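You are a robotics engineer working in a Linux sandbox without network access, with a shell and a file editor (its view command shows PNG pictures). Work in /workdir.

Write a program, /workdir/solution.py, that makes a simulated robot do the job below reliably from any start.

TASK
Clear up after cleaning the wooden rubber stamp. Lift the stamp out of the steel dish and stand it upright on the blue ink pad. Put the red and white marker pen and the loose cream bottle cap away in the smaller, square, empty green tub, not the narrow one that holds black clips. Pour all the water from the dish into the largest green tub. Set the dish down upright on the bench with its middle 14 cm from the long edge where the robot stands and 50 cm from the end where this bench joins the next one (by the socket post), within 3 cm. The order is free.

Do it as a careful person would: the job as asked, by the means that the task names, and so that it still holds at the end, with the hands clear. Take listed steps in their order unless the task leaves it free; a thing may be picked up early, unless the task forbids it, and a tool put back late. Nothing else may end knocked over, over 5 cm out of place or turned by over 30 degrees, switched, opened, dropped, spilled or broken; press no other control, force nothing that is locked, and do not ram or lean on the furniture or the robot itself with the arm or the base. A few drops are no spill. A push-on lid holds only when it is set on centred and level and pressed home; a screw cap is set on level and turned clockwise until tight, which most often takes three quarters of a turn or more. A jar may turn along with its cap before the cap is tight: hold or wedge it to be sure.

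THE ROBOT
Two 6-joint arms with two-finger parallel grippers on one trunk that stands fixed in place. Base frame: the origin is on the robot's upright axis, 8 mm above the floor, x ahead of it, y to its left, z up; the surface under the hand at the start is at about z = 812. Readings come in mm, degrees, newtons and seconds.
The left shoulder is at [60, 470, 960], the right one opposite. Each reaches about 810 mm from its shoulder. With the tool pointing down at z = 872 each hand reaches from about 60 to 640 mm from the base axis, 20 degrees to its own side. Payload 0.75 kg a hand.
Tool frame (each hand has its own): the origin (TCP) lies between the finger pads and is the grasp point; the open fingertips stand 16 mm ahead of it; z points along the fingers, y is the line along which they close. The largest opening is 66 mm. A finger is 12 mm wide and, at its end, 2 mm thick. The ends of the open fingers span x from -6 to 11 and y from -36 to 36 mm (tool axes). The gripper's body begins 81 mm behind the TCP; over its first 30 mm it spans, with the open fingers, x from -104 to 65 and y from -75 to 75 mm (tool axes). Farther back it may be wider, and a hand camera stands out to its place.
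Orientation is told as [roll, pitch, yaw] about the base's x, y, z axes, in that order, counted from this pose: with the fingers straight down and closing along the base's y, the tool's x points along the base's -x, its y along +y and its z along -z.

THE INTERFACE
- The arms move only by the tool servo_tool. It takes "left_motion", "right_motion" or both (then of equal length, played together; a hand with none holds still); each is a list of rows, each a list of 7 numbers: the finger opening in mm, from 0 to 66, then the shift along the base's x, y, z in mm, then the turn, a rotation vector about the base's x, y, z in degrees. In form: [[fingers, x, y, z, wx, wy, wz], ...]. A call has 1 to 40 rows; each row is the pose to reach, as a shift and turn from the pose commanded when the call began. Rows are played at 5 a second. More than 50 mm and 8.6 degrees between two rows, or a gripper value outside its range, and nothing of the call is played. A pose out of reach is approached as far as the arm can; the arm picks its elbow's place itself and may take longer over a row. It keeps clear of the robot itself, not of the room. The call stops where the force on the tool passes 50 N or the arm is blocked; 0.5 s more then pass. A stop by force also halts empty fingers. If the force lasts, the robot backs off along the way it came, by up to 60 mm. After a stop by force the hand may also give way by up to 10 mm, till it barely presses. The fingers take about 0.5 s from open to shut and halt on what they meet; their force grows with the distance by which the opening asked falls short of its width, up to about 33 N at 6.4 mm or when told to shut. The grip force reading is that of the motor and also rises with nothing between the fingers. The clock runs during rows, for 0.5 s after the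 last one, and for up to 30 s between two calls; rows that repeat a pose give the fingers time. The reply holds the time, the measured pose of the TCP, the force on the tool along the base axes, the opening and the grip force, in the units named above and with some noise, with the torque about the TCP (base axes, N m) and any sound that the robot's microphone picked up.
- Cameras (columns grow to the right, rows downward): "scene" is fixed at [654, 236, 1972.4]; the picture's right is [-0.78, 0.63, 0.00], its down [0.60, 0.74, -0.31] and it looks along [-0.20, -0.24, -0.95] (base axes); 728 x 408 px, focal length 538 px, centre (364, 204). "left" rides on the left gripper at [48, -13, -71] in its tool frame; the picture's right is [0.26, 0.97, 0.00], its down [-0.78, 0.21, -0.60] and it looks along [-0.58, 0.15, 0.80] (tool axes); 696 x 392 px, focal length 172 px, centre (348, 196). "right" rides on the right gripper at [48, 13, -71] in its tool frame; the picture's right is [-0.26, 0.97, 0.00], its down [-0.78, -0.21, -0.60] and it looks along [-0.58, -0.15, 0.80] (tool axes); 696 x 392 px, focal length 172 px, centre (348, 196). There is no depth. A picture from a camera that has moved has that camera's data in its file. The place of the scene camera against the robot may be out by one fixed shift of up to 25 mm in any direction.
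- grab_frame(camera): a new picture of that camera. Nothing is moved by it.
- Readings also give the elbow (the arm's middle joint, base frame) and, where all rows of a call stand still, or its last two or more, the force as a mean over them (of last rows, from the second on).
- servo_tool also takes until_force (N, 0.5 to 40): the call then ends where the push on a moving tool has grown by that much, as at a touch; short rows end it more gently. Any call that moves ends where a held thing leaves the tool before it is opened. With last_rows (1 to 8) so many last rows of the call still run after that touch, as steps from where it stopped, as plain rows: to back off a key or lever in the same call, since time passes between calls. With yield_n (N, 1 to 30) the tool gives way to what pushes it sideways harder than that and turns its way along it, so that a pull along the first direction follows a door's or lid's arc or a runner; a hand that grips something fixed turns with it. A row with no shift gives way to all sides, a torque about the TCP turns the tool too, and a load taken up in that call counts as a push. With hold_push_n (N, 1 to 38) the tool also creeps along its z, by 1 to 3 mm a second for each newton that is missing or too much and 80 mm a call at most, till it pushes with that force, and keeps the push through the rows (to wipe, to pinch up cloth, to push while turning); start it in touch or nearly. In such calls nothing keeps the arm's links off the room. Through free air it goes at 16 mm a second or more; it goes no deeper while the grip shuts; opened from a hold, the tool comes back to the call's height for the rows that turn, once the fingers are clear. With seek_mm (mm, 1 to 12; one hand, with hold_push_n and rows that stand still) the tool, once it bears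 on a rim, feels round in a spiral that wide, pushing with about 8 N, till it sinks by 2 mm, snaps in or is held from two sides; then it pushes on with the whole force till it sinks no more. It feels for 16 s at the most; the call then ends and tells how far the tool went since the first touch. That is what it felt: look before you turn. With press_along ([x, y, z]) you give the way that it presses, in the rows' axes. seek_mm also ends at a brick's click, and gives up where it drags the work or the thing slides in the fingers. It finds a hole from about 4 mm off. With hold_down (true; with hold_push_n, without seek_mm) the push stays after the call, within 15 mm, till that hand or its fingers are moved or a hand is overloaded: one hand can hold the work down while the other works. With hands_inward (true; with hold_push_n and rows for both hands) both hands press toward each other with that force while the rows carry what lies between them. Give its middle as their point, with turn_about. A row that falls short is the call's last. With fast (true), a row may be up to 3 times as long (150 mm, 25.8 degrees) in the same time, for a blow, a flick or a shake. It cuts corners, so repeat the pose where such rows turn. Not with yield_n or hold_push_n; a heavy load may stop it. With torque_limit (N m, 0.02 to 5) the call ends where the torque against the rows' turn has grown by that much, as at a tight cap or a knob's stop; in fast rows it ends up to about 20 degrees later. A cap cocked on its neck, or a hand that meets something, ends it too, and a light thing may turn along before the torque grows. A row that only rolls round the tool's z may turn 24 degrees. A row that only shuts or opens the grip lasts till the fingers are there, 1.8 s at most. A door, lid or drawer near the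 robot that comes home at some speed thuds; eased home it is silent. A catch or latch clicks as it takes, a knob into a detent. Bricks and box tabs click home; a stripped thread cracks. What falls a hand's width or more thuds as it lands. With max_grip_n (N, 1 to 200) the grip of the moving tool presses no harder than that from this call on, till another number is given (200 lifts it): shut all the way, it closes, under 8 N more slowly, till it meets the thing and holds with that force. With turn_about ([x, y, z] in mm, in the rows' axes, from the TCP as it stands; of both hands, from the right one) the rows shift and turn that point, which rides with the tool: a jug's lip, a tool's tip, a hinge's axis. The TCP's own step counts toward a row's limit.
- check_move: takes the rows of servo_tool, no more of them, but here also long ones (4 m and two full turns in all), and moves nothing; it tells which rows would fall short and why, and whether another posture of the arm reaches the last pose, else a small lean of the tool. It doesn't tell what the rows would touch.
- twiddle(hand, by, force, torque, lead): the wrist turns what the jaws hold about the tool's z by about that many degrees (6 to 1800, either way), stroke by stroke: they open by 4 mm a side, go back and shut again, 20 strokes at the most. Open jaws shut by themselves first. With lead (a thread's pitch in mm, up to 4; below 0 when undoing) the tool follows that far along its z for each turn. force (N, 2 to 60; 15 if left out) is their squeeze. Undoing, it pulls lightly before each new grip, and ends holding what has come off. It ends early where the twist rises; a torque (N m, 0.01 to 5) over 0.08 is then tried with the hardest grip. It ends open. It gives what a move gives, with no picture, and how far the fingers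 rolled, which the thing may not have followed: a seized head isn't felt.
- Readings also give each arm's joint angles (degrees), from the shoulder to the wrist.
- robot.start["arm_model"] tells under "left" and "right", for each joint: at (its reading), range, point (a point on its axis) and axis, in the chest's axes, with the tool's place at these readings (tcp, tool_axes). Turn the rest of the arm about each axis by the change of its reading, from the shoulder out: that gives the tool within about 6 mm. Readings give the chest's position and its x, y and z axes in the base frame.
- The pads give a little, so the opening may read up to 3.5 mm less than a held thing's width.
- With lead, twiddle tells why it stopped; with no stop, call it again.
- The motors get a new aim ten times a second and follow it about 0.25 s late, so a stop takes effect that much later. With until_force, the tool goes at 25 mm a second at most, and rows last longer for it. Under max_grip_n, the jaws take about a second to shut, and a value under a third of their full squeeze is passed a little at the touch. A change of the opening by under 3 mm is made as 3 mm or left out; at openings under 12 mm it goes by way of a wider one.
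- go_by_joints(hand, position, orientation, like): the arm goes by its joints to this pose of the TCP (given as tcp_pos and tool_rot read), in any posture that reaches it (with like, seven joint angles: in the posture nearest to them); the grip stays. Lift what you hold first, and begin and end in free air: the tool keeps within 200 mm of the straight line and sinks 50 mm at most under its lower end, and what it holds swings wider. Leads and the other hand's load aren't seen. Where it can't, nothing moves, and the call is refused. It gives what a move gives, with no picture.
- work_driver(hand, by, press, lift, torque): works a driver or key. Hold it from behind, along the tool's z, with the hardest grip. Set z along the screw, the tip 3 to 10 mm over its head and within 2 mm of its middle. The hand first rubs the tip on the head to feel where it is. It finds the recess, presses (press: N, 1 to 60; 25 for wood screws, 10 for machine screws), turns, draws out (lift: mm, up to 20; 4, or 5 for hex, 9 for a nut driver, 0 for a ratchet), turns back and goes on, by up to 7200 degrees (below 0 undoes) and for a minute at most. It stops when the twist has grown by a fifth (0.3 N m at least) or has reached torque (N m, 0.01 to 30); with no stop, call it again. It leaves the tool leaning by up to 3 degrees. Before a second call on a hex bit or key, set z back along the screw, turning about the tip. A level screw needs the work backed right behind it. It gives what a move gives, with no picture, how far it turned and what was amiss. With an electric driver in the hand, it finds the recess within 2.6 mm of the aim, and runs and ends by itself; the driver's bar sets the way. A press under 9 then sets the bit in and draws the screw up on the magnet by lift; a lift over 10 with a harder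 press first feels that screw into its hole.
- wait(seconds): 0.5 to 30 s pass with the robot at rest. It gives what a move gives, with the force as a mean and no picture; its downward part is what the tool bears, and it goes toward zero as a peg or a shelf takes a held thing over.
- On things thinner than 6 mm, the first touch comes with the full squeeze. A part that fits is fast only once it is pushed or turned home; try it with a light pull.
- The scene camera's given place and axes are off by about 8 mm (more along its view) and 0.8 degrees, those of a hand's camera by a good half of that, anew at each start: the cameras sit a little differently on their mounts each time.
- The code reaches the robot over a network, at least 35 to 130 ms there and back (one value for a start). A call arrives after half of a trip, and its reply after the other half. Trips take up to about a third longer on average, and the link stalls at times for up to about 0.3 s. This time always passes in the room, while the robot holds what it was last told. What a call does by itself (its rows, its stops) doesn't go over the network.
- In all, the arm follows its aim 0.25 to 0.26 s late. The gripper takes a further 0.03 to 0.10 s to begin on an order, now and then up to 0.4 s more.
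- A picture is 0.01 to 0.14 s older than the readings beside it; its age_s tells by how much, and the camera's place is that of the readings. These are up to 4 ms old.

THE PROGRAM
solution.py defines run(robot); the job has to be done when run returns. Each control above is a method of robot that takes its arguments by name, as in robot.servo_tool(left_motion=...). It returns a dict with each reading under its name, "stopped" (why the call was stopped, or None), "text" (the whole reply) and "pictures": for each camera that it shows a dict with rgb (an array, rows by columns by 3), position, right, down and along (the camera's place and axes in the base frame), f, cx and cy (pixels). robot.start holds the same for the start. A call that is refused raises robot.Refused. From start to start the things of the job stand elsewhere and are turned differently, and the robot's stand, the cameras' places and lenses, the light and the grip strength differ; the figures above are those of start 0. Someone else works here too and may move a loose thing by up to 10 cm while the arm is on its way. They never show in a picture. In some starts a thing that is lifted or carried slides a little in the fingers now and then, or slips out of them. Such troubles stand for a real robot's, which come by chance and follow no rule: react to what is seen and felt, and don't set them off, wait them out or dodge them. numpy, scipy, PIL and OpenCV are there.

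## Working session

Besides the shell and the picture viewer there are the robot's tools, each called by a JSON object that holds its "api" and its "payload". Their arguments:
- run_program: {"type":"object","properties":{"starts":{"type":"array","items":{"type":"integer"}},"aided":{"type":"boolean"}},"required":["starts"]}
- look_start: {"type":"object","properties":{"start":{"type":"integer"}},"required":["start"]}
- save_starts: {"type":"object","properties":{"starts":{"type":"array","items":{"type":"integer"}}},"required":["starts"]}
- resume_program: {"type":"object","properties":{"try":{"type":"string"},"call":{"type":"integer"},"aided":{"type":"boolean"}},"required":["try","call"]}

Start 0 reads:
clock: 0.0
left_tcp_pos: [300.3, 469.7, 1157.7]
left_tool_rot: [0.1, 0.4, 0.0]
left_wrist_force: [0.8, -0.1, 0.7]
left_moment: [-0.03, 0.02, -0.01]
left_opening: 66.0
left_grasp_force: 0.1
left_joint angles: [0.2, -19.3, 0.0, 90.9, -0.1, 108.9, 0.1]
left_elbow: [16.9, 470.1, 1262.9]
right_tcp_pos: [300.5, -469.6, 1157.3]
right_tool_rot: [0.1, 0.5, -0.1]
right_wrist_force: [-0.3, -0.3, 0.1]
right_moment: [-0.03, 0.01, 0.0]
right_opening: 66.0
right_grasp_force: 0.0
right_joint angles: [0.0, -19.2, 0.0, 90.9, 0.1, 108.9, 0.2]
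right_elbow: [17.0, -470.0, 1263.0]
chest position: [0.1, -0.2, 960.0]
chest axes: [[1.0, 0.0, 0.0], [0.0, 1.0, 0.0], [0.0, 0.0, 1.0]]
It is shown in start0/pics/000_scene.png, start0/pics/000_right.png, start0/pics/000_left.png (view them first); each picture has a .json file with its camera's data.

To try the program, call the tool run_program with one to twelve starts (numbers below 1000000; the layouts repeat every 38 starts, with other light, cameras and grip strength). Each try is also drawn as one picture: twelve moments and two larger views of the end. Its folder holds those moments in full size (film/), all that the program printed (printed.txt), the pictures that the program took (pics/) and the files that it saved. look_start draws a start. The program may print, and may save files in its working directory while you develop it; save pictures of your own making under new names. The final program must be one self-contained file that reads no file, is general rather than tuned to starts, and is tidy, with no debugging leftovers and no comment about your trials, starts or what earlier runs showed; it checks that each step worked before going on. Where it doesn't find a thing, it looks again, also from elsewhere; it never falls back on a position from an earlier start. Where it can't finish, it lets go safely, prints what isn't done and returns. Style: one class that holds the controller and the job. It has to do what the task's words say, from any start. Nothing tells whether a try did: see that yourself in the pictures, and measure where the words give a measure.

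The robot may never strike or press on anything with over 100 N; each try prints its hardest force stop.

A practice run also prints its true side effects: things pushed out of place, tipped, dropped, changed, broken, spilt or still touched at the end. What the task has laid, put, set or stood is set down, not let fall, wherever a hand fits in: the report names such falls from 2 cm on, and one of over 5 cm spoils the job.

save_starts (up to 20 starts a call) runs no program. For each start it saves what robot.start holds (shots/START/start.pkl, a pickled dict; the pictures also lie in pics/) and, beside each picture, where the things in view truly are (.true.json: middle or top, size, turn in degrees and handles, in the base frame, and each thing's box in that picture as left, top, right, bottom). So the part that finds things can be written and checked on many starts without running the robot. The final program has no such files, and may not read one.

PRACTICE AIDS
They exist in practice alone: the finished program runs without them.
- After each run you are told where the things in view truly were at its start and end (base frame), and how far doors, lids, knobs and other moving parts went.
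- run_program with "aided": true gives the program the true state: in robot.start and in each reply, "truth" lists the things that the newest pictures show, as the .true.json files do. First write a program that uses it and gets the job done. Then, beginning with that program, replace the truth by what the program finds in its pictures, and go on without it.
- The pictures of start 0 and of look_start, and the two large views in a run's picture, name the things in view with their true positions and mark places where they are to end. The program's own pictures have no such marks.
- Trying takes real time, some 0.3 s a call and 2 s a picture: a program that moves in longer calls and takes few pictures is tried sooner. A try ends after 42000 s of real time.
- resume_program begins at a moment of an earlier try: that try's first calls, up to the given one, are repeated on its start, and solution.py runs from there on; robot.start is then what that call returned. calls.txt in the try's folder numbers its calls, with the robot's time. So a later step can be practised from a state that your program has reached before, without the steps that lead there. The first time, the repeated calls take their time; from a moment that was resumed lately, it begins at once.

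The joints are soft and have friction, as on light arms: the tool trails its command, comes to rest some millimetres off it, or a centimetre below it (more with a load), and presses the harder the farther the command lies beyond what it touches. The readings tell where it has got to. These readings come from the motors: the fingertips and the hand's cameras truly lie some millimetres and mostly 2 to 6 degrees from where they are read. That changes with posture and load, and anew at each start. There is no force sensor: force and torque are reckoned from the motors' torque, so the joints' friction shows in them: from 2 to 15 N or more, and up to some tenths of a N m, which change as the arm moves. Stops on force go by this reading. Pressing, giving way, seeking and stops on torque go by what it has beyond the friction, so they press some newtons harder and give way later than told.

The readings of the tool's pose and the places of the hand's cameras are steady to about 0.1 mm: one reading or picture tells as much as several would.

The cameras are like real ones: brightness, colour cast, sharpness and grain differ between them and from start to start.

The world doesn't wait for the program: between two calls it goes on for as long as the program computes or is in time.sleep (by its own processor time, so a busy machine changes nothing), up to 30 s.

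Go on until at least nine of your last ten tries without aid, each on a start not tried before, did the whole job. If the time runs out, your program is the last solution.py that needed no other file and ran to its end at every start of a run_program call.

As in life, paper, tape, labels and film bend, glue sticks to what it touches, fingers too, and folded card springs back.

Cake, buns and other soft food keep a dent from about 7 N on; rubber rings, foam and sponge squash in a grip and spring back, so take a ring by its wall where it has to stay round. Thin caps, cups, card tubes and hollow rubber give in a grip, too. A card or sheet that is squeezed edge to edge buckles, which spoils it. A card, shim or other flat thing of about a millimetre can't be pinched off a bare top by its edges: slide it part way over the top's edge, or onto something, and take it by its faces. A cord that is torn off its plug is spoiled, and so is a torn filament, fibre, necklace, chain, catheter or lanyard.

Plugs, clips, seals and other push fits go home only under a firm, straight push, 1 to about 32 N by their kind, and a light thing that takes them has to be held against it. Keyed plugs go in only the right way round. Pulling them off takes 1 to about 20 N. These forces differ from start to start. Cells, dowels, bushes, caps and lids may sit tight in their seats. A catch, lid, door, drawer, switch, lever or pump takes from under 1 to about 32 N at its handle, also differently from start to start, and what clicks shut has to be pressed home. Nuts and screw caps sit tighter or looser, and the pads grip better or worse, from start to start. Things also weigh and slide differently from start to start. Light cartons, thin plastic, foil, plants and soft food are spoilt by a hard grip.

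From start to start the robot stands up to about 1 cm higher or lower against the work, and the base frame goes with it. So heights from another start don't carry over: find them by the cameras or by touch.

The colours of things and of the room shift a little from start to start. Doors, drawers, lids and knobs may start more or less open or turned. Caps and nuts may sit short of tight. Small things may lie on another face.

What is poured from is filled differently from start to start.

```bash
cd /workdir; ls -laR . | head -50; cat start0/pics/*.json; nproc; free -g; python3 -c "import cv2, scipy, numpy; print(cv2.__version__, scipy.__version__, numpy.__version__)"; pip list 2>/dev/null
```

```text
.:
total 16
drwxr-xr-x  4 agent agent 4096 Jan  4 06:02 .
drwxr-xr-x 22 root  root  4096 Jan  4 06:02 ..
drwxr-xr-x  2 agent agent 4096 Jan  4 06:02 pics
drwxr-xr-x  3 agent agent 4096 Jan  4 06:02 start0

./pics:
total 8
drwxr-xr-x 2 agent agent 4096 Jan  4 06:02 .
drwxr-xr-x 4 agent agent 4096 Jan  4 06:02 ..

./start0:
total 12
drwxr-xr-x 3 agent agent 4096 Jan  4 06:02 .
drwxr-xr-x 4 agent agent 4096 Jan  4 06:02 ..
drwxr-xr-x 2 agent agent 4096 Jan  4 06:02 pics

./start0/pics:
total 1172
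drwxr-xr-x 2 agent agent   4096 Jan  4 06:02 .
drwxr-xr-x 3 agent agent   4096 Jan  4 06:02 ..
-rw-r--r-- 1 agent agent    192 Jan  1  1970 000_left.json
-rw-r--r-- 1 agent agent 384297 Jan  1  1970 000_left.png
-rw-r--r-- 1 agent agent    199 Jan  1  1970 000_right.json
-rw-r--r-- 1 agent agent 332385 Jan  1  1970 000_right.png
-rw-r--r-- 1 agent agent    196 Jan  1  1970 000_scene.json
-rw-r--r-- 1 agent agent 458688 Jan  1  1970 000_scene.png
{"position": [252.4, 455.7, 1229.0], "right": [-0.2548, 0.967, 0.0016], "down": [0.7804, 0.2046, 0.5908], "along": [0.571, 0.1518, -0.8067], "f": 171.7, "cx": 348.0, "cy": 196.0, "age_s": 0.1}{"position": [253.0, -457.7, 1229.1], "right": [0.2603, 0.9655, -0.0021], "down": [0.7802, -0.2091, 0.5895], "along": [0.5688, -0.1551, -0.8078], "f": 171.7, "cx": 348.0, "cy": 196.0, "age_s": 0.112}{"position": [654.0, 236.0, 1972.4], "right": [-0.7754, 0.6314, 0.0], "down": [0.5996, 0.7363, -0.3135], "along": [-0.1979, -0.2431, -0.9496], "f": 537.9, "cx": 364.0, "cy": 204.0, "age_s": 0.125}2
               total        used        free      shared  buff/cache   available
Mem:               3           0           3           0           0           3
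Swap:              0           0           0
4.12.0 1.16.1 2.3.5
```

View /workdir/start0/pics/000_scene.png

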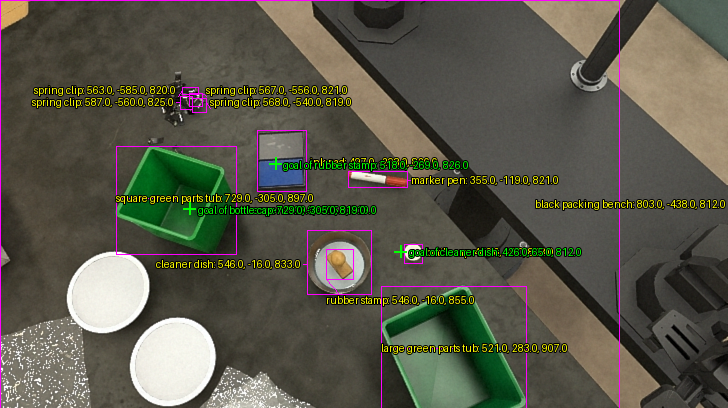

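View /workdir/start0/pics/000_right.png

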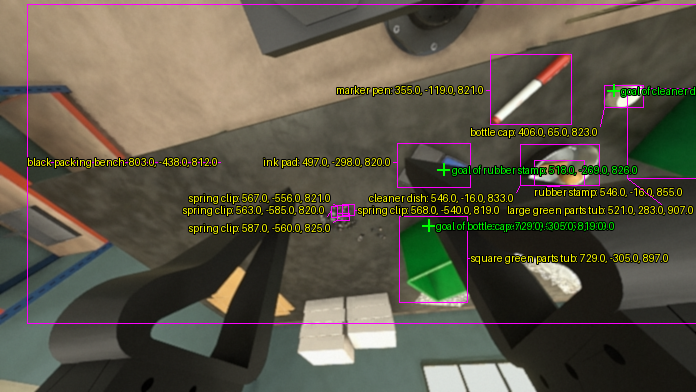

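View /workdir/start0/pics/000_left.png

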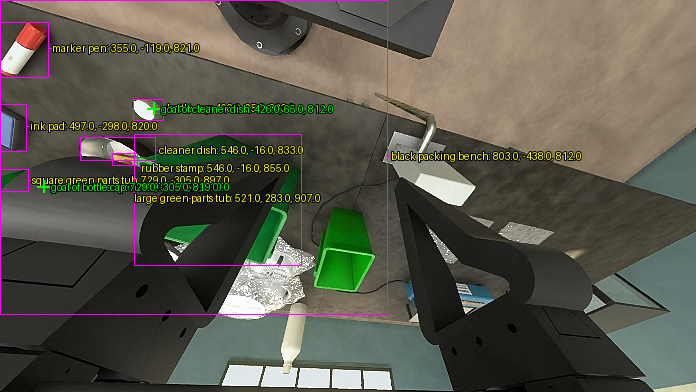

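{"api": "save_starts", "payload": {"starts": [0,1,2,3,4,5,6,7,8,9,10,11,12,13,14,15,16,17,18,19]}}

```text
shots/0: start.pkl, pics/000_scene.true.json, pics/000_right.true.json, pics/000_left.true.json
shots/1: start.pkl, pics/000_scene.true.json, pics/000_right.true.json, pics/000_left.true.json
shots/2: start.pkl, pics/000_scene.true.json, pics/000_right.true.json, pics/000_left.true.json
shots/3: start.pkl, pics/000_scene.true.json, pics/000_right.true.json, pics/000_left.true.json
shots/4: start.pkl, pics/000_scene.true.json, pics/000_right.true.json, pics/000_left.true.json
shots/5: start.pkl, pics/000_scene.true.json, pics/000_right.true.json, pics/000_left.true.json
shots/6: start.pkl, pics/000_scene.true.json, pics/000_right.true.json, pics/000_left.true.json
shots/7: start.pkl, pics/000_scene.true.json, pics/000_right.true.json, pics/000_left.true.json
shots/8: start.pkl, pics/000_scene.true.json, pics/000_right.true.json, pics/000_left.true.json
shots/9: start.pkl, pics/000_scene.true.json, pics/000_right.true.json, pics/000_left.true.json
shots/10: start.pkl, pics/000_scene.true.json, pics/000_right.true.json, pics/000_left.true.json
shots/11: start.pkl, pics/000_scene.true.json, pics/000_right.true.json, pics/000_left.true.json
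shots/12: start.pkl, pics/000_scene.true.json, pics/000_right.true.json, pics/000_left.true.json
shots/13: start.pkl, pics/000_scene.true.json, pics/000_right.true.json, pics/000_left.true.json
shots/14: start.pkl, pics/000_scene.true.json, pics/000_right.true.json, pics/000_left.true.json
shots/15: start.pkl, pics/000_scene.true.json, pics/000_right.true.json, pics/000_left.true.json
shots/16: start.pkl, pics/000_scene.true.json, pics/000_right.true.json, pics/000_left.true.json
shots/17: start.pkl, pics/000_scene.true.json, pics/000_right.true.json, pics/000_left.true.json
shots/18: start.pkl, pics/000_scene.true.json, pics/000_right.true.json, pics/000_left.true.json
shots/19: start.pkl, pics/000_scene.true.json, pics/000_right.true.json, pics/000_left.true.json
```

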